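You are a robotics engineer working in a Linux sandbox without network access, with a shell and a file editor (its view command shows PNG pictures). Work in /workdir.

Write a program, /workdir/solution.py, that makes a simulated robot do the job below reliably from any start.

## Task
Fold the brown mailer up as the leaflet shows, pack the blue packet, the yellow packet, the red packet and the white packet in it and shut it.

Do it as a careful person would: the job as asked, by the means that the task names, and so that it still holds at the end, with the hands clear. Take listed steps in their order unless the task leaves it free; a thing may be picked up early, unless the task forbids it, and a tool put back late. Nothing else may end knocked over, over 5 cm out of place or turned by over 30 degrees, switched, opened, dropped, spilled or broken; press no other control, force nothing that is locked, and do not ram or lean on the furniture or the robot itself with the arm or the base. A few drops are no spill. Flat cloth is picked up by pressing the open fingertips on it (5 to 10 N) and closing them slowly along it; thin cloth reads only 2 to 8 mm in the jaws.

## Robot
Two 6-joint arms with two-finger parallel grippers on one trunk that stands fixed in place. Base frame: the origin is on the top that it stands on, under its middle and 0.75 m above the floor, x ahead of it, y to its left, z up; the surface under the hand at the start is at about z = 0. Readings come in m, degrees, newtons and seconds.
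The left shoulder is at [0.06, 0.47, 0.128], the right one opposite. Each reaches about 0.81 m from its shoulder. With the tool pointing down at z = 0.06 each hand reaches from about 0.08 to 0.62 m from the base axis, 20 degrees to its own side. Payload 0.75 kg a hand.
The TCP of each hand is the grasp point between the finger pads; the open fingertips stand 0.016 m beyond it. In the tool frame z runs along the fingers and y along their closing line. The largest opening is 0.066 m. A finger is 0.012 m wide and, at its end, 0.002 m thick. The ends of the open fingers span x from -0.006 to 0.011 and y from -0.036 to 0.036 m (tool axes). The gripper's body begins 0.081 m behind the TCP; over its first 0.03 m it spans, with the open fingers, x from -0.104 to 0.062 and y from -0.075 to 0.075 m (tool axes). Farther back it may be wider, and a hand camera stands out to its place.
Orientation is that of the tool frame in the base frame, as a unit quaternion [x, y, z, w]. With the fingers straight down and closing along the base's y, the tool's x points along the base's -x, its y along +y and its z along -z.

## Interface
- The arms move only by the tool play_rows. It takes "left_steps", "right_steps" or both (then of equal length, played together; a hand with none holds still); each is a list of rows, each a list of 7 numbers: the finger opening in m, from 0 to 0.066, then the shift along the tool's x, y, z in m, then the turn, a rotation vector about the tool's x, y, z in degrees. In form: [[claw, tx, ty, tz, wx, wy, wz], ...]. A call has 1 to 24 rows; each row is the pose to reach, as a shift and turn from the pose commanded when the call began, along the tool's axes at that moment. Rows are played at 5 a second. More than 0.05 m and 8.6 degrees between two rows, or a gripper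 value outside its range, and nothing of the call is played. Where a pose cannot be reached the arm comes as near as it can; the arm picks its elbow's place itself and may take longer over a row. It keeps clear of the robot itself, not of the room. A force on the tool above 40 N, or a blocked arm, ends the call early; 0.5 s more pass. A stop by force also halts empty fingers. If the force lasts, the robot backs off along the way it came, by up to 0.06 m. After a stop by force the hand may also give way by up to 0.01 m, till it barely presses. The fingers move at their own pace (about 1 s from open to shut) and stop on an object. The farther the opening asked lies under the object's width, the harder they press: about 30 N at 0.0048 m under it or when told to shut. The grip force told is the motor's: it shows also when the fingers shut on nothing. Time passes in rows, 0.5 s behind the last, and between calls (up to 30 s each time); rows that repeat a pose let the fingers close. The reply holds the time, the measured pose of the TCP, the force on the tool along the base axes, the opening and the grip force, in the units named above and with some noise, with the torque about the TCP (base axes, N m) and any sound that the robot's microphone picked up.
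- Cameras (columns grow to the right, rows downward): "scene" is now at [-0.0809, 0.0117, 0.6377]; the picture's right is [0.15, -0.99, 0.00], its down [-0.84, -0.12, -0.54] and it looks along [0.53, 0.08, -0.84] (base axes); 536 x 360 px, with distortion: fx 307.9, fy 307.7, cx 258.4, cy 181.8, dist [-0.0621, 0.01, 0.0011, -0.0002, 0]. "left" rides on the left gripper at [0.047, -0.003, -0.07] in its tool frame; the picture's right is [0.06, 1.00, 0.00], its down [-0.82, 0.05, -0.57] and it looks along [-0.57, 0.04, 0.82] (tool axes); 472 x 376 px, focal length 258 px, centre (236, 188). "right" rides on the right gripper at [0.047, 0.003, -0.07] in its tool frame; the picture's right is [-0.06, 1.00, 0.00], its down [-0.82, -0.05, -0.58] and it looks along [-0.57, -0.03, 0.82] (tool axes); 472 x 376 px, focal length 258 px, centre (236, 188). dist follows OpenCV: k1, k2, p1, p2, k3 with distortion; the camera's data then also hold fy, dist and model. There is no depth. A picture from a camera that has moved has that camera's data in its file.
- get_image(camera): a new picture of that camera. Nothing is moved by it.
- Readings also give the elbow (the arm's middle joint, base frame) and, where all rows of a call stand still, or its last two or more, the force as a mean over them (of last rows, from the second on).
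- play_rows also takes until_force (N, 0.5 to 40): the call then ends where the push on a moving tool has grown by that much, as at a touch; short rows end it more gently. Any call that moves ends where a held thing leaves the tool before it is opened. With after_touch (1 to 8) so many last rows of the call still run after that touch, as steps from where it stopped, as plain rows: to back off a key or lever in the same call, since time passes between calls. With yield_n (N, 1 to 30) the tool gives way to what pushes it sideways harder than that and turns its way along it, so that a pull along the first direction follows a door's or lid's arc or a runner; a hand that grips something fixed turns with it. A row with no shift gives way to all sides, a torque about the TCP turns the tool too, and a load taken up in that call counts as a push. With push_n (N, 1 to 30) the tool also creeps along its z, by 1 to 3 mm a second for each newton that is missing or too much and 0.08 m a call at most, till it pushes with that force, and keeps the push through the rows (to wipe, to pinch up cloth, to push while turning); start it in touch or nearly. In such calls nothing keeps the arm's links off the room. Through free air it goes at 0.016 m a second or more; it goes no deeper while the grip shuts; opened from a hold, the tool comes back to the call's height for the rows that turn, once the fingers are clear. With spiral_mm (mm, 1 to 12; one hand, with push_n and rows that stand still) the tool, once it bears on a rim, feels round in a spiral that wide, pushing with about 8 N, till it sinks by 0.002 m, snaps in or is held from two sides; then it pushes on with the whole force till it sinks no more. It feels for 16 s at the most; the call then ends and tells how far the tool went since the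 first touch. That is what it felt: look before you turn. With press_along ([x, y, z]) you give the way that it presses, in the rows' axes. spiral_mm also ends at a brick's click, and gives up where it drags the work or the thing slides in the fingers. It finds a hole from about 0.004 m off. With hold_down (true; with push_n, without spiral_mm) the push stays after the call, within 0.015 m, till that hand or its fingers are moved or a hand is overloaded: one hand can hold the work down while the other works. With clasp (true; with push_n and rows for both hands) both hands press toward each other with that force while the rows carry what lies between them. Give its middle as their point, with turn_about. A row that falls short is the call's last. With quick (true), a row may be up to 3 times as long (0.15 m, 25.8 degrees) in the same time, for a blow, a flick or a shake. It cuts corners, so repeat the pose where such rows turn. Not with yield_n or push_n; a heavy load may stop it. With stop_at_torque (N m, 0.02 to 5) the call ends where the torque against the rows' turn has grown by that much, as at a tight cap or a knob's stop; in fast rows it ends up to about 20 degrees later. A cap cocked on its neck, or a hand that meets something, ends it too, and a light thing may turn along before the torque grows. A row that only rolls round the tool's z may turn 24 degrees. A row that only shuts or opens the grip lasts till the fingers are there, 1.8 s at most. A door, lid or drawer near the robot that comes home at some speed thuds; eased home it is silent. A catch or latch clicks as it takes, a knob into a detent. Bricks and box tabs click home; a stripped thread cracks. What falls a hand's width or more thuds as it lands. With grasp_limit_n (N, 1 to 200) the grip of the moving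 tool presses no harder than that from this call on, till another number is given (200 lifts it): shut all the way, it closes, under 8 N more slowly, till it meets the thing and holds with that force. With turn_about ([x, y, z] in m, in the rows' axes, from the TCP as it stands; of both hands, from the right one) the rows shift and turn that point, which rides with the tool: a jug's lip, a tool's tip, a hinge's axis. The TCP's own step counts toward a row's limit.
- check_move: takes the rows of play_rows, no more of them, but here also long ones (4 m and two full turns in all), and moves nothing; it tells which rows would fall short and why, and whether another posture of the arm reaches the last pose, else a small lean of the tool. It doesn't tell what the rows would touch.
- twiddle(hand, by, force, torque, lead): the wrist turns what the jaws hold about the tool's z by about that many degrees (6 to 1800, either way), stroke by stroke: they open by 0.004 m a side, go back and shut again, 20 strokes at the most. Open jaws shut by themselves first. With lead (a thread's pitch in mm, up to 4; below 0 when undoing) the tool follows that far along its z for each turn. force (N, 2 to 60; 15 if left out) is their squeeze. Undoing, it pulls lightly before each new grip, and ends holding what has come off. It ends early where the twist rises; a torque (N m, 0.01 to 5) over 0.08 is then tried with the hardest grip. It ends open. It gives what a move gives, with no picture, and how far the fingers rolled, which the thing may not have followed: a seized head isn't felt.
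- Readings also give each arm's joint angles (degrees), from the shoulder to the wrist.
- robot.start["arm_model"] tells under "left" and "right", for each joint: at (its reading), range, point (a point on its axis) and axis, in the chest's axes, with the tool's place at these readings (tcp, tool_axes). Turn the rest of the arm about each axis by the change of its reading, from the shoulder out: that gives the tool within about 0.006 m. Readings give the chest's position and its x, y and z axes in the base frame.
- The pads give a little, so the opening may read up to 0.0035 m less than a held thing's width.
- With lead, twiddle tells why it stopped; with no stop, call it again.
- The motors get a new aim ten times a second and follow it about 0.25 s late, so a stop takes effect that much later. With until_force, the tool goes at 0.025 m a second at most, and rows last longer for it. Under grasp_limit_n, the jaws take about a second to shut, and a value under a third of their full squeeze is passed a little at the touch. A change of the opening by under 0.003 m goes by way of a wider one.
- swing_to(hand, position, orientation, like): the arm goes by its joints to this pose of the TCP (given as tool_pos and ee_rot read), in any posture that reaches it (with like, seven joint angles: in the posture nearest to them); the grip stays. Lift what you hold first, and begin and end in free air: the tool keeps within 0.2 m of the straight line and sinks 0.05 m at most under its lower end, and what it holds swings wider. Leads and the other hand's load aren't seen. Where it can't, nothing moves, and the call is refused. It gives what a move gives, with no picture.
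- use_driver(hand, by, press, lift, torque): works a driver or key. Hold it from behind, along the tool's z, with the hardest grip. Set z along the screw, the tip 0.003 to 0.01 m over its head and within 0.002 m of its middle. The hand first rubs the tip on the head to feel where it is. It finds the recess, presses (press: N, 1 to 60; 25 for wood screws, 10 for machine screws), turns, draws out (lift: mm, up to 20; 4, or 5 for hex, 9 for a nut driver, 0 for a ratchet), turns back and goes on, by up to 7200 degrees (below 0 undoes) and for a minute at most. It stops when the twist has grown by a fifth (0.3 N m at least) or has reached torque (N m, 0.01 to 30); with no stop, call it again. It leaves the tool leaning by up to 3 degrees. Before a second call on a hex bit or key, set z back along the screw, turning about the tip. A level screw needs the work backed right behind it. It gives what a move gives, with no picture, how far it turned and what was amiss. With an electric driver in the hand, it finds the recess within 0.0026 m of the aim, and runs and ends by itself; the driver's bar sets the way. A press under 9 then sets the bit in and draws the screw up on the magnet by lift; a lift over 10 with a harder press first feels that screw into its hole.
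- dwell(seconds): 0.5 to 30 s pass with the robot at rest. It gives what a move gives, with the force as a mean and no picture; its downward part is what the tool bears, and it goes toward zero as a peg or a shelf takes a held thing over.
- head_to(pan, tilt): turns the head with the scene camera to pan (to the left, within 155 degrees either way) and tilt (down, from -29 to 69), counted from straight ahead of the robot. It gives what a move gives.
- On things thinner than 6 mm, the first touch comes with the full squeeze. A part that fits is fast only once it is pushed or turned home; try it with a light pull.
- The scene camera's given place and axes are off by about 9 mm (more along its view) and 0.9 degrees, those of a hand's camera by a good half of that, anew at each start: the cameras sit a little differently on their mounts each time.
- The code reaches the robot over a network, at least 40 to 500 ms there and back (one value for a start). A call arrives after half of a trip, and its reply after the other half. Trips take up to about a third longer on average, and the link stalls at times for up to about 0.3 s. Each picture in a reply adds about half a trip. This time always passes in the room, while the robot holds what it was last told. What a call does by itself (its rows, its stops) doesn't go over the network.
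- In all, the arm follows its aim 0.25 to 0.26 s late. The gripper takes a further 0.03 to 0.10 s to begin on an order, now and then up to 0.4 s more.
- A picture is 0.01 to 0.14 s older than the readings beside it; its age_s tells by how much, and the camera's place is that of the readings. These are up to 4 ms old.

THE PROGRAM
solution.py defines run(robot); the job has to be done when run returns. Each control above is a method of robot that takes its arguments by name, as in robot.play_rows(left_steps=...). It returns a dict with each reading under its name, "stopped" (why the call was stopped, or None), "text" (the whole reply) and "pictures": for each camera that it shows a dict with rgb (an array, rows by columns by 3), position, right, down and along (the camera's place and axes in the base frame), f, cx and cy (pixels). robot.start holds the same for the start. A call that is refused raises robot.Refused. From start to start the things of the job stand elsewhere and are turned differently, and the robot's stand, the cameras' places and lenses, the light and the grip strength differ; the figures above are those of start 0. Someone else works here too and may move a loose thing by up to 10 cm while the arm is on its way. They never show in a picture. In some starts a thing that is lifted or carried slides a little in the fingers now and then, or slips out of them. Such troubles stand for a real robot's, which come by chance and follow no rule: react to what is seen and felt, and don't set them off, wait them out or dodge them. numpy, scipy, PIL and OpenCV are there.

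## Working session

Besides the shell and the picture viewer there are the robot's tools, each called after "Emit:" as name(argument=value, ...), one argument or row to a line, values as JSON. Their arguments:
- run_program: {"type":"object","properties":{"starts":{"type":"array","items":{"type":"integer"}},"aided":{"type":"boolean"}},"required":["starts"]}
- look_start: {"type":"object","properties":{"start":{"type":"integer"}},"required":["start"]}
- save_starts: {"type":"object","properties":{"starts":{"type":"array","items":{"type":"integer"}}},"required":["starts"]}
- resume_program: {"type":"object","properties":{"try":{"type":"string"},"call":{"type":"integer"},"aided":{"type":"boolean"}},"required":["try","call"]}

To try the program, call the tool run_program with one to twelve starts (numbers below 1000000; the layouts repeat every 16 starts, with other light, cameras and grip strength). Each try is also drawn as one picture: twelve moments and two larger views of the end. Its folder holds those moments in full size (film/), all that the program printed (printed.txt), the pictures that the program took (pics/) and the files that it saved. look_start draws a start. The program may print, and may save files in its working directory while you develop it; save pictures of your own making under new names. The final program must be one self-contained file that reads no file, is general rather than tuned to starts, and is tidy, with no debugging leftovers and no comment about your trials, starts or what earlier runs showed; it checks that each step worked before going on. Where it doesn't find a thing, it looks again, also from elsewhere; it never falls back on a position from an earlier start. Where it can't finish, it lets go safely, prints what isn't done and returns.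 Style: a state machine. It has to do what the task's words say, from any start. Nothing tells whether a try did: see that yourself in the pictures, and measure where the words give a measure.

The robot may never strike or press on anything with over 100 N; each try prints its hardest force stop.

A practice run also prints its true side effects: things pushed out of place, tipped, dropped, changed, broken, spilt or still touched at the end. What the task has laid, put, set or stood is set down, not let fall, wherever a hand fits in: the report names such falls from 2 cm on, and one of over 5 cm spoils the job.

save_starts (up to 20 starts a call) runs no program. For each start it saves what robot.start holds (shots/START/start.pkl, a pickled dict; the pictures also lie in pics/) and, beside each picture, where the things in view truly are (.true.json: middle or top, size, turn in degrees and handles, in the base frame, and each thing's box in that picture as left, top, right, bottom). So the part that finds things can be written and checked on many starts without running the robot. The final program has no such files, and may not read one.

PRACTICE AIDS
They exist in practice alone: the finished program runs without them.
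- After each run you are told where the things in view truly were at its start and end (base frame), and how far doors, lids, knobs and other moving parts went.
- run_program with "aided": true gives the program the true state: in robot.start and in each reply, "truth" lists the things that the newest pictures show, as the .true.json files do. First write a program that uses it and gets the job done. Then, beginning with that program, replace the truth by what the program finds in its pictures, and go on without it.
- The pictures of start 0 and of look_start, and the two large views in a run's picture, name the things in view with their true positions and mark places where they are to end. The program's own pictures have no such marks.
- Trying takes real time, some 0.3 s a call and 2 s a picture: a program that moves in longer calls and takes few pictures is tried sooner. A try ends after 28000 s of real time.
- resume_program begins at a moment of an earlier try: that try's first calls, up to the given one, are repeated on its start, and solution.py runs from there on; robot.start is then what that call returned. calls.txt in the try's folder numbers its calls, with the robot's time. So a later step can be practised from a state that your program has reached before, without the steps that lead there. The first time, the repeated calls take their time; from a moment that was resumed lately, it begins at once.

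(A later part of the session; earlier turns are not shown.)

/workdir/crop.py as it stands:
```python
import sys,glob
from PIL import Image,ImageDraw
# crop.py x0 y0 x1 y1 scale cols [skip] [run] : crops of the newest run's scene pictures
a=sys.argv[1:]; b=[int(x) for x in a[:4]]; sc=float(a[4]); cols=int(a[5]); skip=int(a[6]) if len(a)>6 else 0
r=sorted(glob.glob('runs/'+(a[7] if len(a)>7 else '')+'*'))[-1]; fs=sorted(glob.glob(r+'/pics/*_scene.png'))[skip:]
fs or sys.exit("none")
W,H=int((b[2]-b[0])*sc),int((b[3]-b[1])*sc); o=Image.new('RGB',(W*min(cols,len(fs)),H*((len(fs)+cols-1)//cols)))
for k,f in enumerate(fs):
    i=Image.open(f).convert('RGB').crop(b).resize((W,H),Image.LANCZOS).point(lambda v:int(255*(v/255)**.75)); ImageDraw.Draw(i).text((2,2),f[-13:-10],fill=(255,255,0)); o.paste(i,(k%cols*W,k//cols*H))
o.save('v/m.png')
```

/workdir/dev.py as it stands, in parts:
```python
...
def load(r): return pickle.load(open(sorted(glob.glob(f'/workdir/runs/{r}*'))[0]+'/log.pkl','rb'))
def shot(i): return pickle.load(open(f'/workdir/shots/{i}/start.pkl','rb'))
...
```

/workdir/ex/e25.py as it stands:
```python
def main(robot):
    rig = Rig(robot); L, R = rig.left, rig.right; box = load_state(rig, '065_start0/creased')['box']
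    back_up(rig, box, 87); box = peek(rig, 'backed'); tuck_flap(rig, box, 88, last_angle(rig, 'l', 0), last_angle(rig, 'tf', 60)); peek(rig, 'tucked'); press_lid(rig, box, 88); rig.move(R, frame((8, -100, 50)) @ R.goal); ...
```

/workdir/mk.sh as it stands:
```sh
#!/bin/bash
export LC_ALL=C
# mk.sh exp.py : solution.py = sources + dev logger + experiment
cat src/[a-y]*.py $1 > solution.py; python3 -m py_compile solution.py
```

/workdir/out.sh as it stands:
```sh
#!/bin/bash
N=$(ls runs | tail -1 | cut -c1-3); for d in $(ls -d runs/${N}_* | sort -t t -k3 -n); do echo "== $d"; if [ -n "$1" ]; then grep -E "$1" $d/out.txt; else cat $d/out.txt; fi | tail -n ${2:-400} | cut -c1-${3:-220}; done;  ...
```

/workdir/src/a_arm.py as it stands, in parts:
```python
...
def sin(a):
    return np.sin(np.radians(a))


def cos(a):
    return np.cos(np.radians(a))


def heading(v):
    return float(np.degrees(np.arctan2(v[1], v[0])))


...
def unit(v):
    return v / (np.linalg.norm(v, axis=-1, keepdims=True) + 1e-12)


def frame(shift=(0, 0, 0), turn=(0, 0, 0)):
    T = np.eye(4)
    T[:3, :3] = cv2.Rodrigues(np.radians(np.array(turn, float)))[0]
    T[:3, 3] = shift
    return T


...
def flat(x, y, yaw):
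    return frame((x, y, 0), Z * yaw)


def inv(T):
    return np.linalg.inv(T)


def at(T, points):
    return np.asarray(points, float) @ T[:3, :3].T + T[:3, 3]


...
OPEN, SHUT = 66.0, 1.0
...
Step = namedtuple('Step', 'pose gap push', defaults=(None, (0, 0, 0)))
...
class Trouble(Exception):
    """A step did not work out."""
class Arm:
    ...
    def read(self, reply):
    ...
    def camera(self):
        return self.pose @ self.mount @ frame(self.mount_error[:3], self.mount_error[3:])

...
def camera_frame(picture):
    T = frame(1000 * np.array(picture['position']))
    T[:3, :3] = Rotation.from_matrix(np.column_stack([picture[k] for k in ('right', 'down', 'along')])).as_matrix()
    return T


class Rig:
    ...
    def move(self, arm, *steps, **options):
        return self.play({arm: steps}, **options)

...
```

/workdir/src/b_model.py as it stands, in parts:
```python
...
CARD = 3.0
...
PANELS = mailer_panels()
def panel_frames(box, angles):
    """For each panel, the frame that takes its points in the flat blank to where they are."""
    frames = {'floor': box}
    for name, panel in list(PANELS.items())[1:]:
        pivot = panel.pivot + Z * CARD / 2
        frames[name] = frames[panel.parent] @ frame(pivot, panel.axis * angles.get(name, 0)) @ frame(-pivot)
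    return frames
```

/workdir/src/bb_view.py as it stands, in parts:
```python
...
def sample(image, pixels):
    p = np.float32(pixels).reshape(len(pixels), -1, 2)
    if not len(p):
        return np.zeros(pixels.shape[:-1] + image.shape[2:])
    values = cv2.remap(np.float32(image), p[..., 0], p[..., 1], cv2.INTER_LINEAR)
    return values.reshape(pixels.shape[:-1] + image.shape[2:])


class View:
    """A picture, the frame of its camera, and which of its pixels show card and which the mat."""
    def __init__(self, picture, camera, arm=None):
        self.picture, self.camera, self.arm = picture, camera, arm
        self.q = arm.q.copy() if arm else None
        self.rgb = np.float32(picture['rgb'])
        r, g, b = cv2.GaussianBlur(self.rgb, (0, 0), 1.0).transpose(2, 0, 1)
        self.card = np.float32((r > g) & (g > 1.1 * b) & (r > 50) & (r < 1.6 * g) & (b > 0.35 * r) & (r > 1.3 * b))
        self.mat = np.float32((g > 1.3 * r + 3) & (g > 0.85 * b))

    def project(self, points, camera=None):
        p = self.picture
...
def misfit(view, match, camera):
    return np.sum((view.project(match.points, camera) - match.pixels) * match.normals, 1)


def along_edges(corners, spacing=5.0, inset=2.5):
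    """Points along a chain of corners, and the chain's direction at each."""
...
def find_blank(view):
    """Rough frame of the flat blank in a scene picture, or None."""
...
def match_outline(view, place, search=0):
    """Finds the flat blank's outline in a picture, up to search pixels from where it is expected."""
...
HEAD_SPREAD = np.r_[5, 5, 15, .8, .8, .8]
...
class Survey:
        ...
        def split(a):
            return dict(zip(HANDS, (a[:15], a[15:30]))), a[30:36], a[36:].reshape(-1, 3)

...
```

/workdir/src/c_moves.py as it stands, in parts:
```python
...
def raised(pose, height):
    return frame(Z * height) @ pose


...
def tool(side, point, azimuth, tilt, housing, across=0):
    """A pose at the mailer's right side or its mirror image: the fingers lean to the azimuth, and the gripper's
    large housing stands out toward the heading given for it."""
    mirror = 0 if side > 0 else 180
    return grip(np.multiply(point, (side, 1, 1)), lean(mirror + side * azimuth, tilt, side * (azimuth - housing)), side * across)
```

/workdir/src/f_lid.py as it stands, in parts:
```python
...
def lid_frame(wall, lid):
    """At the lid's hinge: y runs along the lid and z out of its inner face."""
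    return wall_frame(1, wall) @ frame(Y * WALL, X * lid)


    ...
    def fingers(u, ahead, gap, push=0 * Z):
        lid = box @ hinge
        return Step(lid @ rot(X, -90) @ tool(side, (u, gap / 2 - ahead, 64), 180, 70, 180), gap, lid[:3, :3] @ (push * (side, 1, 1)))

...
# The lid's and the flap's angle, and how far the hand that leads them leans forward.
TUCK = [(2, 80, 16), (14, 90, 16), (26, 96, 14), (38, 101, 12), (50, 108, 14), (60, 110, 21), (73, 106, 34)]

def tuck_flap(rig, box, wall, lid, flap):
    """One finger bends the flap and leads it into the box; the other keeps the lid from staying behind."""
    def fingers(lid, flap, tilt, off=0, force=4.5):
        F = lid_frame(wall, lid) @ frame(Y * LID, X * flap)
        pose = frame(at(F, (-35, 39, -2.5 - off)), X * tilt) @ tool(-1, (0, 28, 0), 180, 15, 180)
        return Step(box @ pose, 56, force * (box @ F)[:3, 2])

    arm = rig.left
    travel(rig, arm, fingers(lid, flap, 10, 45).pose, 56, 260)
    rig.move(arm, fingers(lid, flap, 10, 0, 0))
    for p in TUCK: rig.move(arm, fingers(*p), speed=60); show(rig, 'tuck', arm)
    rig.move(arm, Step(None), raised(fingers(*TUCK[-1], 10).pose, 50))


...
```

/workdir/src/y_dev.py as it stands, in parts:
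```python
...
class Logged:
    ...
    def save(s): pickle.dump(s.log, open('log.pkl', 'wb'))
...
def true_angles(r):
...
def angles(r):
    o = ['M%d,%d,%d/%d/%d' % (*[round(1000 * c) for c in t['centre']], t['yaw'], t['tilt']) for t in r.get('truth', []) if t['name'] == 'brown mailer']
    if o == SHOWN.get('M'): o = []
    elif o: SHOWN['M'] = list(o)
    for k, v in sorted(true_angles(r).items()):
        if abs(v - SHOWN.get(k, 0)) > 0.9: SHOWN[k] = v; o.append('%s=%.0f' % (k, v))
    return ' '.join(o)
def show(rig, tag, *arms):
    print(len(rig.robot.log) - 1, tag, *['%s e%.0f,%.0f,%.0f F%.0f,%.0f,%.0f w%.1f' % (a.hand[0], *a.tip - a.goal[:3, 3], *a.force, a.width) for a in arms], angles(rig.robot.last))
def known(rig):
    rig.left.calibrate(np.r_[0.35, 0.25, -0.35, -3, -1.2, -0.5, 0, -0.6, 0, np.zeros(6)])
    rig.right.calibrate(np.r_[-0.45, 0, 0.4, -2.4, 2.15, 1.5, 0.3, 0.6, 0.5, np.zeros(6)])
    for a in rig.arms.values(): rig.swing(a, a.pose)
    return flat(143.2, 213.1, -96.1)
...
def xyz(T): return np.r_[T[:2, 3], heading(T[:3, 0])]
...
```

Emit:
resume_program(
  try="065_start0",
  call=260,
  aided=true,
)

```text
start 0: the program ran to its end; ended at 469 s after 29 calls; force stops 0; side effects: sample box flap is still touched; picture: runs/066_start0/film.png
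truly, at the start (base frame, m): brown mailer middle [0.141, 0.218, 0.002], turned -96.0 degrees; blue packet middle [0.536, 0.188, 0.008], turned -158.0 degrees; brown mailer inside top [0.145, 0.217, 0.003], turned -96.0 degrees; yellow packet middle [0.277, -0.032, 0.008], turned -87.0 degrees; red packet middle [0.482, 0.345, 0.008], turned 49.0 degrees; white packet middle [0.112, -0.126, 0.008], turned -33.0 degrees; leaflet middle [0.494, -0.56, 0.133], turned -90.0 degrees; large grey hook middle [0.301, -0.376, 0.005], turned -10.0 degrees; brown mailer left back ear middle [0.251, 0.342, 0.002], turned to 0.0 degrees (shut 90.0, open 0.0); brown mailer left lid wing middle [0.348, 0.319, 0.002], turned to 0.0 degrees (shut 90.0, open 0.0); brown mailer left wall top middle [0.158, 0.392, 0.002], turned to 0.0 degrees (shut 90.0, open 0.0); brown mailer left outer wall middle [0.155, 0.357, 0.002], turned to 0.0 degrees (shut 90.0, open 0.0); brown mailer left inner wall middle [0.162, 0.426, 0.002], turned to 0.0 degrees (shut 90.0, open 0.0); white neck cover middle [0.275, -0.26, 0.007], turned -78.0 degrees; brown mailer back wall middle [0.239, 0.208, 0.002], turned to -0.0 degrees (shut 90.0, open 0.0); brown mailer lid middle [0.335, 0.199, 0.002], turned to -0.0 degrees (shut 90.0, open 0.0)
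truly, at the end (base frame, m): brown mailer middle [0.275, 0.067, 0.002], turned -103.0 degrees; blue packet middle [0.536, 0.188, 0.008], turned -158.0 degrees; brown mailer inside top [0.279, 0.066, 0.003], turned -103.0 degrees; yellow packet middle [0.385, -0.276, 0.008], turned -88.0 degrees; red packet middle [0.482, 0.345, 0.008], turned 49.0 degrees; white packet middle [0.196, -0.307, 0.016], turned 180.0 degrees; brown mailer tuck flap middle [0.222, 0.079, 0.128], turned to 84.7 degrees (shut 90.0, open 0.0); brown mailer lid middle [0.29, 0.064, 0.106], turned to 48.8 degrees (shut 90.0, open 0.0); brown mailer right back ear middle [0.286, -0.043, 0.031], turned to 89.6 degrees (shut 90.0, open 0.0); brown mailer right lid wing middle [0.252, -0.027, 0.089], turned to 89.8 degrees (shut 90.0, open 0.0); brown mailer right wall top middle [0.251, -0.035, 0.065], turned to 84.5 degrees (shut 90.0, open 0.0); brown mailer left lid wing middle [0.296, 0.162, 0.089], turned to 88.9 degrees (shut 90.0, open 0.0); brown mailer front wall middle [0.21, 0.082, 0.033], turned to 88.7 degrees (shut 90.0, open 0.0); brown mailer right inner wall middle [0.252, -0.032, 0.034], turned to 94.8 degrees (shut 90.0, open 0.0); brown mailer right outer wall middle [0.25, -0.039, 0.033], turned to 89.6 degrees (shut 90.0, open 0.0); brown mailer back wall middle [0.339, 0.052, 0.033], turned to 91.2 degrees (shut 90.0, open 0.0)
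truly, parts that move: brown mailer left back ear turns from 90 (shut) to 0 (open) degrees: 0 at the start, 0 to 0 on the way, 0 at the end; brown mailer left lid wing turns from 90 (shut) to 0 (open) degrees: 0 at the start, 0 to 90.1 on the way, 88.9 at the end; brown mailer left wall top turns from 90 (shut) to 0 (open) degrees: 0 at the start, 0 to 81.4 on the way, 81.4 at the end; brown mailer left outer wall turns from 90 (shut) to 0 (open) degrees: 0 at the start, 0 to 89.6 on the way, 89.6 at the end; brown mailer left inner wall turns from 90 (shut) to 0 (open) degrees: 0 at the start, 0 to 98.1 on the way, 97.9 at the end; brown mailer back wall turns from 90 (shut) to 0 (open) degrees: -0 at the start, -0 to 91.2 on the way, 91.2 at the end; brown mailer lid turns from 90 (shut) to 0 (open) degrees: -0 at the start, -1 to 79.6 on the way, 48.8 at the end; brown mailer right front ear turns from 90 (shut) to 0 (open) degrees: 89.6 at the start, 89.5 to 89.6 on the way, 89.6 at the end
```

```bash
cd /workdir && ./out.sh . 40 | tail -n +3; python3 crop.py 190 50 450 260 1.5 3 2
```

```text
4 backed M254,102,2/-89/0
8 tuck l e-2,1,-1 F6,-8,6 w55.9 l=5 tf=81
9 tuck l e2,2,0 F6,-10,6 w55.9 bw=87 l=14 tf=90
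10 tuck l e4,2,2 F6,-8,7 w55.9 bw=91 l=19 tf=100
11 tuck l e4,2,1 F-1,-2,8 w56.2 l=32 lwt=81 tf=107
12 tuck l e7,2,3 F1,-3,8 w55.1 M255,102,2/-89/0 l=37 tf=116
STOP 13 stopped in row 2 (left hand): the held thing left the tool; the commanded pose is now the measured one
15 tuck l e10,3,2 F1,-2,4 w59.6 M254,102,2/-89/0 l=45 tf=117
16 tuck l e11,4,2 F1,3,3 w57.3 M253,103,2/-89/0 l=60 liw=98 tf=120
STOP 17 stopped in row 3 (left hand): the held thing left the tool; the commanded pose is now the measured one
20 tucked M250,100,2/-89/0 l=44 tf=90
22 pressed l e-12,-3,-1 F-4,-3,7 w0.0 M272,72,2/-90/0 fw=88 l=80 tf=75
25 shut M275,67,2/-103/0 fw=89 l=49 tf=85
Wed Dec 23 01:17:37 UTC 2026
```

```bash
cd /workdir && python3 - <<'E'
s=open('src/f_lid.py').read()
s=s.replace("TUCK = [(2, 80, 16), (14, 90, 16), (26, 96, 14), (38, 101, 12), (50, 108, 14), (60, 110, 21), (73, 106, 34)]","TUCK = [(2, 80, 16), (14, 90, 22), (26, 96, 27), (38, 101, 30), (50, 106, 34), (60, 108, 40), (72, 105, 48)]")
s=s.replace("(-35, 39, -2.5 - off)), X * tilt) @ tool(-1, (0, 28, 0), 180, 15, 180)","(-35, 35 + lid / 18, -2.5 - off)), X * tilt) @ tool(-1, (0, 22, 0), 180, 20, 180)").replace("Step(box @ pose, 56,","Step(box @ pose, 44,").replace("45).pose, 56, 260)","45).pose, 44, 260)").replace("force=4.5","force=3")
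s=s.replace("rig.move(arm, Step(None), raised(fingers(*TUCK[-1], 10).pose, 50))","rig.move(arm, Step(raised(arm.goal, 6), 56), raised(fingers(*TUCK[-1], 25).pose, 20), raised(fingers(*TUCK[-1], 25).pose, 70))")
open('src/f_lid.py','w').write(s)
E
sed -i 's/tuck_flap(rig, box, 88/tuck_flap(rig, box, 89/; s/press_lid(rig, box, 88)/press_lid(rig, box, 90)/' ex/e25.py
python3 dry.py ex/e25.py "{'back':87,'front':87,('wing',1):90,('wing',-1):90}" | grep -E "limit|pole|jump|hands"; ./mk.sh ex/e25.py
```

```text
(no output)
```

Emit:
resume_program(
  try="065_start0",
  call=260,
  aided=true,
)

```text
start 0: the program ran to its end; ended at 464 s after 25 calls; force stops 0; side effects: sample box flap is still touched; picture: runs/067_start0/film.png
truly, at the start (base frame, m): brown mailer middle [0.141, 0.218, 0.002], turned -96.0 degrees; blue packet middle [0.536, 0.188, 0.008], turned -158.0 degrees; brown mailer inside top [0.145, 0.217, 0.003], turned -96.0 degrees; yellow packet middle [0.277, -0.032, 0.008], turned -87.0 degrees; red packet middle [0.482, 0.345, 0.008], turned 49.0 degrees; white packet middle [0.112, -0.126, 0.008], turned -33.0 degrees; leaflet middle [0.494, -0.56, 0.133], turned -90.0 degrees; large grey hook middle [0.301, -0.376, 0.005], turned -10.0 degrees; brown mailer left back ear middle [0.251, 0.342, 0.002], turned to 0.0 degrees (shut 90.0, open 0.0); brown mailer left lid wing middle [0.348, 0.319, 0.002], turned to 0.0 degrees (shut 90.0, open 0.0); brown mailer left wall top middle [0.158, 0.392, 0.002], turned to 0.0 degrees (shut 90.0, open 0.0); brown mailer left outer wall middle [0.155, 0.357, 0.002], turned to 0.0 degrees (shut 90.0, open 0.0); brown mailer left inner wall middle [0.162, 0.426, 0.002],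 turned to 0.0 degrees (shut 90.0, open 0.0); white neck cover middle [0.275, -0.26, 0.007], turned -78.0 degrees; brown mailer back wall middle [0.239, 0.208, 0.002], turned to -0.0 degrees (shut 90.0, open 0.0); brown mailer lid middle [0.335, 0.199, 0.002], turned to -0.0 degrees (shut 90.0, open 0.0)
truly, at the end (base frame, m): brown mailer middle [0.285, 0.082, 0.002], turned -100.0 degrees; blue packet middle [0.536, 0.188, 0.008], turned -158.0 degrees; brown mailer inside top [0.289, 0.081, 0.003], turned -100.0 degrees; yellow packet middle [0.385, -0.276, 0.008], turned -88.0 degrees; red packet middle [0.482, 0.345, 0.008], turned 49.0 degrees; white packet middle [0.196, -0.307, 0.016], turned 180.0 degrees; brown mailer tuck flap middle [0.25, 0.088, 0.155], turned to 84.3 degrees (shut 90.0, open 0.0); brown mailer right lid wing middle [0.275, -0.015, 0.104], turned to 89.8 degrees (shut 90.0, open 0.0); brown mailer right back ear middle [0.302, -0.028, 0.031], turned to 89.6 degrees (shut 90.0, open 0.0); brown mailer right wall top middle [0.267, -0.021, 0.065], turned to 84.5 degrees (shut 90.0, open 0.0); brown mailer lid middle [0.311, 0.077, 0.117], turned to 35.1 degrees (shut 90.0, open 0.0); brown mailer right outer wall middle [0.266, -0.025, 0.033], turned to 89.6 degrees (shut 90.0, open 0.0); brown mailer right inner wall middle [0.267, -0.018, 0.034], turned to 94.8 degrees (shut 90.0, open 0.0); brown mailer front wall middle [0.217, 0.094, 0.033], turned to 85.2 degrees (shut 90.0, open 0.0); brown mailer left lid wing middle [0.309, 0.177, 0.104], turned to 89.0 degrees (shut 90.0, open 0.0); brown mailer back wall middle [0.35, 0.071, 0.033], turned to 91.2 degrees (shut 90.0, open 0.0)
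truly, parts that move: brown mailer left back ear turns from 90 (shut) to 0 (open) degrees: 0 at the start, 0 to 0 on the way, 0 at the end; brown mailer left lid wing turns from 90 (shut) to 0 (open) degrees: 0 at the start, 0 to 89 on the way, 89 at the end; brown mailer left wall top turns from 90 (shut) to 0 (open) degrees: 0 at the start, 0 to 81.4 on the way, 81.4 at the end; brown mailer left outer wall turns from 90 (shut) to 0 (open) degrees: 0 at the start, 0 to 0 on the way, 0 at the end; brown mailer left inner wall turns from 90 (shut) to 0 (open) degrees: 0 at the start, 0 to 0 on the way, 0 at the end; brown mailer back wall turns from 90 (shut) to 0 (open) degrees: -0 at the start, -0 to 91.2 on the way, 91.2 at the end; brown mailer lid turns from 90 (shut) to 0 (open) degrees: -0 at the start, -0 to 68.7 on the way, 35.1 at the end; brown mailer right wall top turns from 90 (shut) to 0 (open) degrees: 84.4 at the start, 84.4 to 84.5 on the way, 84.5 at the end
```

```bash
cd /workdir && ./out.sh . 40 | tail -n +3; python3 crop.py 190 50 450 260 1.5 3 2
```

```text
4 backed 
8 tuck l e-1,1,1 F7,-8,6 w43.7 l=5 tf=80
9 tuck l e1,1,2 F6,-10,6 w43.7 bw=88 l=14 tf=89
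10 tuck l e3,2,3 F4,-8,6 w43.7 bw=91 l=19 tf=98
11 tuck l e2,1,1 F-2,-2,8 w43.7 l=32 lwt=81 tf=105
12 tuck l e2,0,3 F-1,-2,8 w44.4 l=43 tf=109
13 tuck l e2,0,1 F1,-3,5 w44.8 M256,102,2/-89/0 l=55
14 tuck l e3,1,1 F-1,-1,5 w44.8 M258,103,2/-89/0 l=69 tf=104
16 tucked M259,103,2/-90/0 l=35 tf=61
18 pressed l e-7,-1,-2 F-2,-2,7 w0.0 M266,91,2/-91/0 l=61 tf=105
21 shut M285,82,2/-100/0 l=35 tf=85
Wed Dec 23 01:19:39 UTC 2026
```

```bash
cd /workdir && python3 - <<'E'
s=open('src/f_lid.py').read()
a=s.index("    rig.move(arm, Step(raised(arm.goal, 6), 56)")
s=s[:a]+'''    press_lid(rig, box, wall, TUCK[-1][0])


def lid_finger(box, wall, lid, force=0):
    tilt = np.interp(lid, (72, 90), (32, 15))
    pose = frame(at(lid_frame(wall, lid), (-35, 117, -2.5)), X * tilt) @ tool(-1, (0, -OPEN / 2, 0), 180, 20, 180)
    return Step(box @ pose, OPEN, -Z * force)


def press_lid(rig, box, wall, lid):
    rig.move(rig.left, *[lid_finger(box, wall, a) for a in np.linspace(lid, 90, 4)], lid_finger(box, wall, 91, 3), Step(None), speed=50)
    show(rig, 'pressed', rig.left)
    rig.move(rig.left, raised(rig.left.goal, 70))
'''
open('src/f_lid.py','w').write(s)
E
sed -i "s/peek(rig, 'tucked'); press_lid(rig, box, 90); //; s/peek(rig, 'shut')/travel(rig, L, REST['left']); peek(rig, 'shut'); robot.dwell(seconds=20); peek(rig, 'later')/" ex/e25.py; ./mk.sh ex/e25.py
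```

```text
(no output)
```

Emit:
resume_program(
  try="065_start0",
  call=260,
  aided=true,
)

```text
start 0: the program ran to its end; ended at 484 s after 25 calls; force stops 0; side effects: none; picture: runs/068_start0/film.png
truly, at the start (base frame, m): brown mailer middle [0.141, 0.218, 0.002], turned -96.0 degrees; blue packet middle [0.536, 0.188, 0.008], turned -158.0 degrees; brown mailer inside top [0.145, 0.217, 0.003], turned -96.0 degrees; yellow packet middle [0.277, -0.032, 0.008], turned -87.0 degrees; red packet middle [0.482, 0.345, 0.008], turned 49.0 degrees; white packet middle [0.112, -0.126, 0.008], turned -33.0 degrees; leaflet middle [0.494, -0.56, 0.133], turned -90.0 degrees; large grey hook middle [0.301, -0.376, 0.005], turned -10.0 degrees; brown mailer left back ear middle [0.251, 0.342, 0.002], turned to 0.0 degrees (shut 90.0, open 0.0); brown mailer left lid wing middle [0.348, 0.319, 0.002], turned to 0.0 degrees (shut 90.0, open 0.0); brown mailer left wall top middle [0.158, 0.392, 0.002], turned to 0.0 degrees (shut 90.0, open 0.0); brown mailer left outer wall middle [0.155, 0.357, 0.002], turned to 0.0 degrees (shut 90.0, open 0.0); brown mailer left inner wall middle [0.162, 0.426, 0.002], turned to 0.0 degrees (shut 90.0, open 0.0); white neck cover middle [0.275, -0.26, 0.007], turned -78.0 degrees; brown mailer back wall middle [0.239, 0.208, 0.002], turned to -0.0 degrees (shut 90.0, open 0.0); brown mailer lid middle [0.335, 0.199, 0.002], turned to -0.0 degrees (shut 90.0, open 0.0)
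truly, at the end (base frame, m): brown mailer middle [0.257, 0.102, 0.002], turned -91.0 degrees; blue packet middle [0.536, 0.188, 0.008], turned -158.0 degrees; yellow packet middle [0.385, -0.276, 0.008], turned -88.0 degrees; red packet middle [0.482, 0.345, 0.008], turned 49.0 degrees; white packet middle [0.196, -0.307, 0.016], turned 180.0 degrees; brown mailer right back ear middle [0.292, -0.003, 0.031], turned to 89.6 degrees (shut 90.0, open 0.0); brown mailer right wall top middle [0.256, -0.003, 0.065], turned to 84.5 degrees (shut 90.0, open 0.0); brown mailer right outer wall middle [0.256, -0.006, 0.033], turned to 89.6 degrees (shut 90.0, open 0.0); brown mailer right lid wing middle [0.256, 0.005, 0.039], turned to 89.9 degrees (shut 90.0, open 0.0); brown mailer right inner wall middle [0.256, 0.001, 0.034], turned to 94.8 degrees (shut 90.0, open 0.0); brown mailer right front ear middle [0.216, -0.002, 0.035], turned to 89.6 degrees (shut 90.0, open 0.0); leaflet middle [0.509, -0.11, 0.133], turned -87.0 degrees; brown mailer back wall middle [0.323, 0.102, 0.033], turned to 91.2 degrees (shut 90.0, open 0.0); brown mailer lid middle [0.258, 0.102, 0.063], turned to 90.6 degrees (shut 90.0, open 0.0); brown mailer tuck flap middle [0.193, 0.103, 0.032], turned to 88.9 degrees (shut 90.0, open 0.0); brown mailer front wall middle [0.188, 0.103, 0.033], turned to 84.3 degrees (shut 90.0, open 0.0)
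truly, parts that move: brown mailer left back ear turns from 90 (shut) to 0 (open) degrees: 0 at the start, 0 to 0 on the way, 0 at the end; brown mailer left lid wing turns from 90 (shut) to 0 (open) degrees: 0 at the start, 0 to 89.1 on the way, 89.1 at the end; brown mailer left wall top turns from 90 (shut) to 0 (open) degrees: 0 at the start, 0 to 81.4 on the way, 81.4 at the end; brown mailer left outer wall turns from 90 (shut) to 0 (open) degrees: 0 at the start, 0 to 0 on the way, 0 at the end; brown mailer left inner wall turns from 90 (shut) to 0 (open) degrees: 0 at the start, 0 to 0 on the way, 0 at the end; brown mailer back wall turns from 90 (shut) to 0 (open) degrees: -0 at the start, -0 to 91.2 on the way, 91.2 at the end; brown mailer lid turns from 90 (shut) to 0 (open) degrees: -0 at the start, -0 to 90.6 on the way, 90.6 at the end; brown mailer right wall top turns from 90 (shut) to 0 (open) degrees: 84.4 at the start, 84.4 to 84.5 on the way, 84.5 at the end
```

```bash
cd /workdir && ./out.sh . 6; python3 crop.py 190 70 450 280 1.5 3 2
```

```text
== runs/068_start0
12 tuck l e2,0,2 F-2,-0,8 w44.4 l=44 tf=109
13 tuck l e2,0,2 F0,-3,6 w44.8 M255,102,1/-89/0 l=54
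14 tuck l e3,1,1 F0,-3,6 w44.8 M258,102,2/-89/0 l=69 tf=105
15 pressed l e0,0,-4 F0,-3,4 w65.9 M258,103,2/-90/0 fw=84 l=90 tf=89
19 shut M257,102,2/-91/0
21 later 
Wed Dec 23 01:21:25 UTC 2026
```

```bash
cd /workdir; cat dev.py; python3 - <<'E'
from PIL import Image
import glob
fs=['runs/055_start0/pics/143_scene.png',sorted(glob.glob('runs/061_start0/pics/*scene.png'))[-2],sorted(glob.glob('runs/065_start0/pics/*scene.png'))[-4],sorted(glob.glob('runs/068_start0/pics/*scene.png'))[-1]]
o=Image.new('RGB',(1200,1000))
for k,f in enumerate(fs): o.paste(Image.open(f).convert('RGB').crop((195,60,435,260)).resize((600,500),Image.BICUBIC),(k%2*600,k//2*500))
o.save('v/m.png')
E
```

```text
import glob,pickle
exec(''.join(open(f).read() for f in sorted(glob.glob('/workdir/src/[a-x]*.py'))))
np.set_printoptions(suppress=True,precision=1,linewidth=200)
def load(r): return pickle.load(open(sorted(glob.glob(f'/workdir/runs/{r}*'))[0]+'/log.pkl','rb'))
def shot(i): return pickle.load(open(f'/workdir/shots/{i}/start.pkl','rb'))
class Fake:
    def __init__(s,start): s.start=start
```

View /workdir/v/m.png

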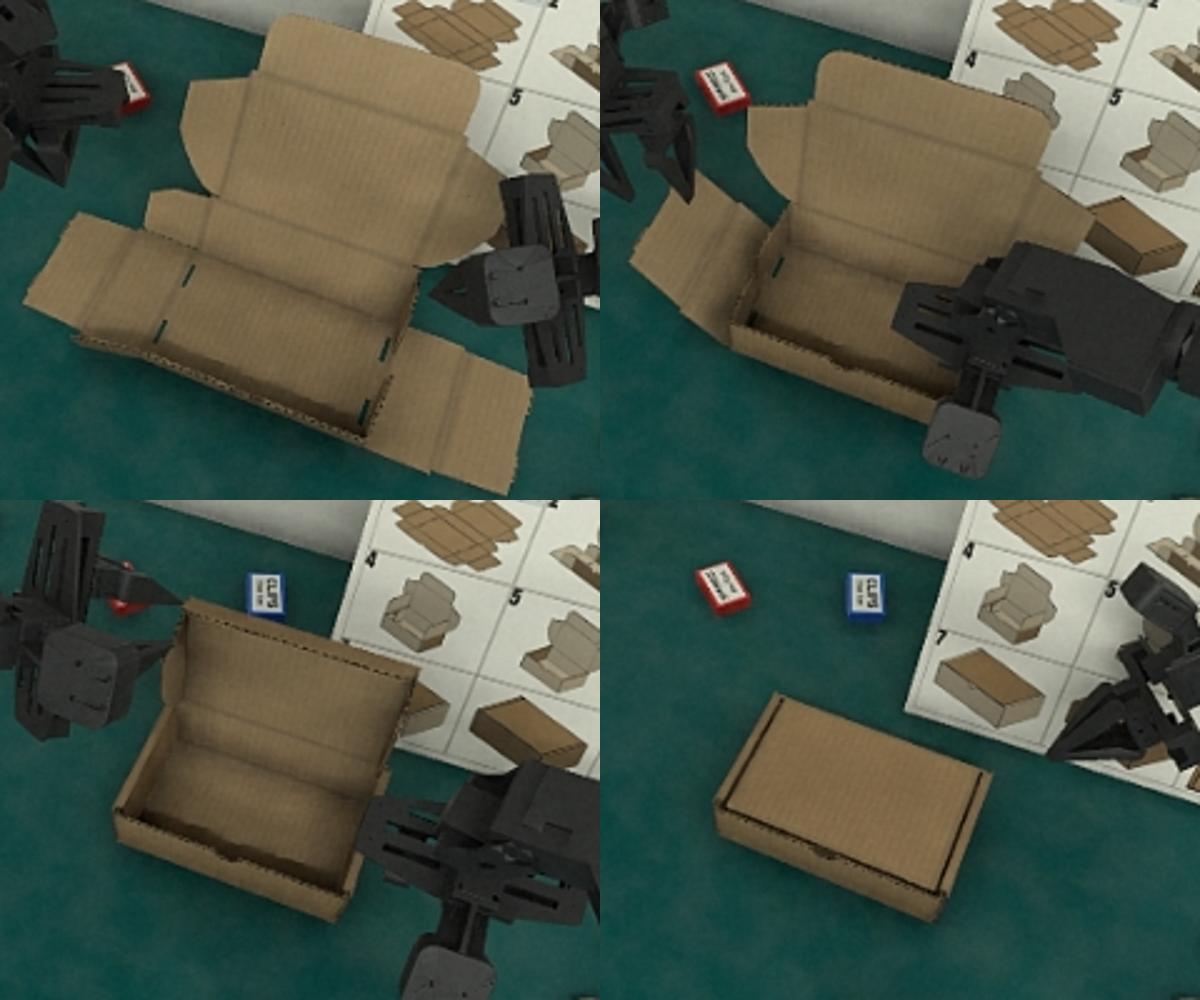

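```bash
cd /workdir && cat > src/bc_track.py <<'E'


# ---------------------------------------------------------------- the mailer while it is folded

CREASES = list(PANELS)[1:]
CLOSED_EDGES = {'floor': (0, 1, 2, 3), 'back': (1, 3), 'lid': (0, 1, 2, 3), 'outer': (1, 3), 'top': (0, 1, 2, 3)}


def kind(name):
    return name if isinstance(name, str) else name[0]


def panel_edges():
    """Points round all panels: the panel's number, place, direction, outward normal, and whether the card is cut there."""
    rows = []
    for number, (name, panel) in enumerate(PANELS.items()):
        corners = np.array([(x, y, CARD / 2) for x, y in panel.outline])
        sense = np.sign(cv2.contourArea(np.float32(panel.outline), oriented=True))
        for k, ends in enumerate(zip(corners, np.roll(corners, -1, 0))):
            cut = k not in CLOSED_EDGES.get(kind(name), (4,) if name == 'front' else (len(corners) - 1,))
            rows += [(number, p, t, sense * np.cross(t, Z), cut and abs(p[0]) != 104) for p, t in zip(*along_edges(ends))]
    return [np.array(column) for column in zip(*rows)]


def panel_bounds():
    """Each panel as the space between lines in 16 directions."""
    directions = np.array([(cos(a), sin(a)) for a in np.arange(0, 360, 22.5)])
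    return directions, np.array([(panel.outline @ directions.T).max(0) for panel in PANELS.values()])


RIM_PANEL, RIM_POINTS, RIM_TANGENTS, RIM_OUTWARD, RIM_CUT = panel_edges()
BOUND_DIRECTIONS, BOUNDS = panel_bounds()


def state_frames(state):
    return np.array(list(panel_frames(flat(*state[:3]), dict(zip(CREASES, state[3:]))).values()))


def placed(frames, points):
    return np.einsum('nij,nj->ni', frames[:, :3, :3], points) + frames[:, :3, 3]


def crossings(frames, eye, points):
    """Where the sight lines to the points meet each panel: 1 is at the point, infinity nowhere."""
    back = inv(frames)
    start = (back[:, :3, :3] @ eye + back[:, :3, 3])[:, None]
    rays = (points - eye) @ back[:, :3, :3].transpose(0, 2, 1)
    t = (CARD / 2 - start[..., 2]) / (rays[..., 2] + 1e-9)
    hits = start[..., :2] + t[..., None] * rays[..., :2]
    return np.where(np.all(hits @ BOUND_DIRECTIONS.T <= BOUNDS[:, None] + 1, -1), t, np.inf)


class Sight:
    """Compares a scene picture with states of the mailer: x, y, yaw and the angles of its creases.

    The evidence is its outline against the background and, where card lies before card, the flutes in cut edges."""

    def __init__(self, view):
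        self.view = view
        self.tone = cv2.GaussianBlur(view.card - np.maximum(view.mat, view.pale), (0, 0), 1)
        self.warmth = cv2.GaussianBlur(view.rgb[..., 0] - view.rgb[..., 2], (0, 0), 0.7)
        light = np.log(view.rgb[..., :2].sum(2) + 30)
        detail = np.abs(cv2.GaussianBlur(light, (0, 0), 0.6) - cv2.GaussianBlur(light, (0, 0), 1.4))
        within = cv2.erode(cv2.morphologyEx(view.card, cv2.MORPH_CLOSE, np.ones((5, 5))), np.ones((5, 5)))
        detail = cv2.GaussianBlur(detail, (0, 0), 1.0)
        self.detail = detail / np.median(detail[within > 0]) * within
        self.flutes = np.clip((self.detail - 4) / 3, -1, 1) * within

    def edges(self, state):
        """Model points, their pixels and normals, and which of them are outline and which inner cut edges."""
        view, frames = self.view, state_frames(state)
        own, eye = frames[RIM_PANEL], view.camera[:3, 3]
        points = placed(own, RIM_POINTS)
        aside = unit(np.cross(placed(own, RIM_POINTS + RIM_TANGENTS) - points, points - eye))
        aside *= np.where(np.sum(aside * (placed(own, RIM_POINTS + RIM_OUTWARD) - points), 1) < 0, -1, 1)[:, None]
        outline = np.isinf(crossings(frames, eye, points + 6 * aside)).all(0)
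        inner = RIM_CUT & ~outline
        inner[inner] = (crossings(frames, eye, points[inner]) > 0.995).all(0)
        local = RIM_POINTS + np.outer(outline * np.sign(np.sum(aside * own[:, :3, 2], 1)), Z * CARD / 2)
        points = placed(own, local)
        pixels = view.project(points)
        return local, pixels, unit(view.project(points + aside) - pixels), outline, inner

    def score(self, state, shifts=np.zeros((1, 2))):
        _, pixels, normals, outline, inner = self.edges(state)
        within, without = (sample(self.tone, (pixels + side * 2.2 * normals)[outline] + shifts[:, None]) for side in (-1, 1))
        fits = np.maximum(within, 0) * np.maximum(-without, 0) + np.minimum(within, 0) - np.maximum(without, 0)
        return fits.sum(1) + (sample(self.flutes, pixels + shifts[:, None]) * inner).sum(1)

    def search_place(self, state, reach):
        shifts = np.array(list(itertools.product(np.arange(-reach, reach + 1, 2.0), repeat=2)))
        turned = [np.r_[state[:2], state[2] + turn, state[3:]] for turn in np.arange(-reach, reach + 1, 4) / 2]
        scores = np.array([self.score(s, shifts) for s in turned])
        k, j = np.unravel_index(scores.argmax(), scores.shape)
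        middle = np.r_[state[:2], 50]
        scale = self.view.project(middle + np.array([X, Y])) - self.view.project(middle)
        return np.r_[state[:2] + shifts[j] @ np.linalg.inv(scale), turned[k][2:]]

    def search_angle(self, state, name, angles):
        """Takes another angle for the crease only if that fits clearly better."""
        k = 3 + CREASES.index(name)
        tried = [np.r_[state[:k], a, state[k + 1:]] for a in np.r_[state[k], angles]]
        return max(tried, key=lambda s: self.score(s)[0] - min(abs(s[k] - state[k]) / 5, 4))

    def refine(self, state, spread):
        prior = state
        for reach in (6, 3, 2):
            local, pixels, normals, outline, inner = self.edges(state)
            n = normals[:, None]
            line = pixels[:, None] + np.arange(-reach, reach + .1, .25)[:, None] * n
            drop = sample(self.warmth, line - n) - sample(self.warmth, line + n)
            drop *= (sample(self.tone, line - 2.5 * n) > .3) * (sample(self.tone, line + 3 * n) < -.5) * outline[:, None]
            strength = drop / 3 + sample(self.detail, line) * inner[:, None]
            found = strength.max(1) > 4
            targets = line[np.arange(len(line)), strength.argmax(1)][found]
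            weights = np.where(outline, 1, 0.4)[found]

            def errors(s):
                e = np.sum((self.view.project(placed(state_frames(s)[RIM_PANEL[found]], local[found])) - targets) * normals[found], 1)
                return np.r_[weights * e / np.sqrt(1 + (e / reach * 3) ** 2), (s - prior) / spread]

            state = least_squares(errors, state, method='lm', max_nfev=4 * len(state), ftol=1e-3).x
        return state


class Mailer:
    """Where the mailer is and how far it is folded, kept up to date from scene pictures."""

    def __init__(self, rig, place):
        self.rig, self.box = rig, place
        self.angles = dict.fromkeys(CREASES, 0.0)

    def look(self, *doubtful, view=None):
        """Measures the mailer anew; doubtful creases may be at any angle."""
        sight = Sight(view or self.rig.look('scene'))
        before = np.r_[self.box[:2, 3], heading(self.box[:3, 0]), list(self.angles.values())]
        best = (-np.inf, before)
        for reach, names in ((8, doubtful), (40, CREASES)):
            state = sight.search_place(before, reach)
            for name in ('back', *names):
                state = sight.search_angle(state, name, np.arange(-20, 112, 3 if name == 'back' else 6))
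            spread = [4 if abs(a) > 8 or name in doubtful else 0.4 for name, a in zip(CREASES, state[3:])]
            state = sight.refine(state, np.r_[30, 30, 10, spread])
            best = max(best, (sight.score(state)[0], state), key=lambda entry: entry[0])
            if best[0] > 40:
                self.box, self.angles = flat(*best[1][:3]), dict(zip(CREASES, best[1][3:]))
                self.quality = best[0]
                return self.box
        raise Trouble('the mailer cannot be made out')
E
python3 - <<'E'
s=open('/workdir/src/bb_view.py').read()
s=s.replace("""        self.mat = np.float32((g > 1.3 * r + 3) & (g > 0.85 * b))
""","""        self.mat = np.float32((g > 1.3 * r + 3) & (g > 0.85 * b))
        self.pale = np.float32((b > 95) & (r < 1.25 * b))
""")
open('/workdir/src/bb_view.py','w').write(s)
E
cat > tv.py <<'E'
exec(open('/workdir/dev.py').read()); exec(open('/workdir/src/y_dev.py').read())
import time
KEY={'back':'bw','front':'fw','lid':'l','flap':'tf'}
for s,c in ((1,'r'),(-1,'l')): KEY.update({('front ear',s):c+'fe',('back ear',s):c+'be',('outer',s):c+'ow',('top',s):c+'wt',('inner',s):c+'iw',('wing',s):c+'lw'})
p=shot(0)['pictures']['scene']; v=View(p,camera_frame(p)); m=match_outline(v,find_blank(v),20)
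he=least_squares(lambda a:np.r_[misfit(v,m,inv(flat(141,218,-96.1))@v.camera@frame(a[:3],a[3:])),a/HEAD_SPREAD],np.zeros(6)).x; print(he)
rng=np.random.default_rng(0); known={}
for run in sys.argv[1:]:
    for k,(n,kw,r) in enumerate(load(run)):
        known.update(true_angles(r))
        if n!='get_image' or kw['camera']!='scene': continue
        M=[t for t in r['truth'] if t['name']=='brown mailer'][0]
        if M['tilt']>1: continue
        t=np.r_[1000*np.array(M['centre'][:2]),M['yaw']]; p=r['pictures']['scene']; v=View(p,camera_frame(p)@frame(he[:3],he[3:]))
        ml=Mailer(None,flat(*(t+rng.normal(0,1,3)*[6,6,2]))); A={c:known.get(KEY[c],0) for c in CREASES}
        ml.angles={c:a+rng.normal(0,3) if abs(a)>8 else 0 for c,a in A.items()}
        d=[c for c in CREASES if kind(c) in('front ear','back ear','wing','flap') and not(kind(c).endswith('ear') and A['top',c[1]]>60)]; d=[d[rng.integers(len(d))]]
        for c in d: ml.angles[c]=88-A[c]
        t0=time.time()
        try: ml.look(*d,view=v); print(run,k,KEY[d[0]],'%.1fs q%.0f'%(time.time()-t0,ml.quality),xyz(ml.box)-t,' '.join('%s%.0f/%.0f'%(KEY[c],ml.angles[c],A[c]) for c in CREASES if abs(ml.angles[c]-A[c])>(1.5 if c in('back','front','lid') else 5)))
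        except Trouble as e: print(run,k,e)
E
python3 tv.py 051 055 056 059 061 064 065 068
```

```text
[ -4.5  -1.3 -28.6  -0.3   0.2   1.3]
051 10 rlw 0.4s q269 [-2.5 -2.1 -0.4] 
055 15 lfe 0.4s q286 [-2.5 -2.4 -0.3] fw68/71 rfe80/87
055 30 rfe 0.4s q312 [-2.4 -2.6 -0.3] fw67/70
055 40 lfe 0.4s q285 [-2.7 -2.5 -0.8] fw67/70 lfe0/86
055 46 rlw 0.4s q243 [-2.7 -2.7 -0.8] fw67/70 rlw-11/0
055 51 rbe 0.4s q299 [-2.7 -2.8 -0.8] fw74/70
055 58 llw 0.4s q272 [-2.6 -3.5 -0.9] fw89/86
055 65 tf 0.4s q91 [-2.5 -4.  -0.7] fw90/87 bw33/83 tf87/-1 rbe81/88
055 67 rfe 0.4s q238 [-2.4 -3.4 -0.7] fw84/87 lfe79/74
055 69 lbe 0.4s q225 [-2.5 -3.7 -0.7] fw90/87 lbe78/84
055 72 llw 0.4s q230 [-2.4 -2.6 -0.7] fw89/87
056 1 lbe 0.4s q305 [-2.4 -2.5 -0.3] fw74/70 lfe78/86
056 18 llw 0.4s q259 [-2.9 -2.1 -0.8] fw67/70
056 23 llw 0.4s q284 [-2.8 -2.3 -0.8] fw67/70 llw8/1
056 30 lbe 0.5s q247 [-2.8 -2.8 -0.8] 
056 37 rbe 0.5s q245 [-2.1 -3.7 -0.3] fw82/84 rbe89/102
056 39 tf 0.4s q250 [-2.4 -4.3 -0.6] rfe99/106 lfe79/74
056 41 rlw 0.4s q223 [-2.4 -4.5 -0.4] fw87/84
059 1 lbe 0.4s q261 [-2.8 -2.7 -0.8] lbe93/85
059 3 rlw 0.4s q260 [-2.5 -2.  -0.6] rlw6/0
059 24 rlw 0.4s q203 [-2.9 -2.1 -0.3] fw90/87 riw104/97 rlw22/0 lbe88/82
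059 26 lfe 0.4s q218 [-2.8 -4.2 -0.1] fw83/87 rbe99/90 rwt77/83 lfe70/77
061 3 tf 0.4s q126 [-2.8 -6.4 -0.2] fw85/87 bw43/85 tf90/-1 rwt91/83 lbe77/82
061 7 llw 0.4s q183 [-2.3 -1.9 -0.9] fw89/87 rbe95/90 riw104/97
061 14 lfe 0.4s q178 [-2.5 -2.  -1. ] fw85/87 riw103/96
061 17 tf 3.6s q72 [-2.8 -2.8 -0.6] fw84/86 bw42/85 tf90/-1 row99/90 rlw83/0 lfe12/86 llw72/1
061 23 llw 0.4s q191 [-2.7 -1.  -0.9] rwt76/85 llw87/1
064 5 tf 0.7s q111 [-2.2  1.6 -0.9] fw89/86 bw18/86 tf90/-0 lbe78/90
064 14 rlw 0.7s q259 [-3.  -3.  -0.1] fw78/86 rlw6/0 lbe83/90
064 17 llw 0.6s q241 [-2.8 -3.  -0.8] fw81/86 rwt90/84
064 25 rlw 0.6s q250 [-2.9 -3.5 -0.2] fw79/86 l0/-2 rwt91/84 lfe95/90
064 28 tf 0.6s q95 [-2.8  1.  -1.1] fw89/86 bw60/89 tf87/-0 liw103/98 llw85/90
064 37 rlw 0.8s q264 [-2.6 -1.4 -0.3] fw83/86 rfe83/90 lbe84/90 lwt87/81
064 42 llw 0.6s q260 [-2.6 -4.9 -0.4] fw78/86 rwt94/84 lfe83/90
064 53 tf 0.5s q230 [-7.1 -4.6 -0.3] fw84/86 bw86/91 l71/74 tf36/52 rwt92/84 rlw96/90 lfe84/90 lbe83/90 llw96/90
064 58 tf 0.5s q295 [-2.7 -3.6 -1. ] fw84/86 l43/41 tf-15/102 riw100/95
065 1 tf 0.5s q162 [-2.8 -0.5 -1.1] bw91/89 tf-13/102 riw90/96 llw96/90
065 10 tf 0.6s q193 [-2.  -0.8 -0.2] fw84/86 bw91/86 tf32/57 llw96/89
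065 14 rlw 0.6s q264 [-2.3 -4.2 -0.1] fw79/86
068 4 rlw 0.6s q311 [-2.2 -1.9 -0.3] fw81/86 rwt90/84 riw101/95 rlw83/90
068 19 rlw 0.6s q380 [-2.  -4.7 -0.3] fw79/84 l92/91 rlw76/90 lfe83/90 lbe79/90 liw106/98
068 21 llw 0.7s q405 [-1.8  1.5 -0.2] fw88/84 l94/91 rlw84/90 llw62/89
```

```bash
cd /workdir && cat > ov.py <<'E'
import sys; args=sys.argv[1:]; sys.argv=sys.argv[:1]; exec(open('/workdir/tv.py').read())
rows=[]
for a in args:
    run,k=a.split(':'); L=load(run)
    for n,kw,r in L[:int(k)+1]: known.update(true_angles(r))
    M=[t for t in r['truth'] if t['name']=='brown mailer'][0]; p=r['pictures']['scene']; v=View(p,camera_frame(p)@frame(he[:3],he[3:])); S=Sight(v)
    st=np.r_[1000*np.array(M['centre'][:2])-2.6,M['yaw']-.6,[known.get(KEY[c],0) for c in CREASES]]
    _,px,nn,o,i=S.edges(st); ims=[]
    for im in (np.dstack([np.clip(S.detail*20,0,255)]*3),np.dstack([S.tone*100+120]*3)):
        im=cv2.resize(np.uint8(im)[70:260,205:435],None,fx=2.5,fy=2.5,interpolation=cv2.INTER_NEAREST); ims.append(im)
    for m,c,im in ((o,(0,0,255),ims[1]),(i,(0,255,0),ims[0])):
        for q in px[m]: cv2.circle(im,tuple(int(x) for x in (q+.5-(205,70))*2.5),1,c,-1)
    rows.append(np.hstack(ims))
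cv2.imwrite('v/m.png',np.vstack(rows))
E
python3 ov.py 055:30 064:25
```

```text
[ -4.5  -1.3 -28.6  -0.3   0.2   1.3]
```

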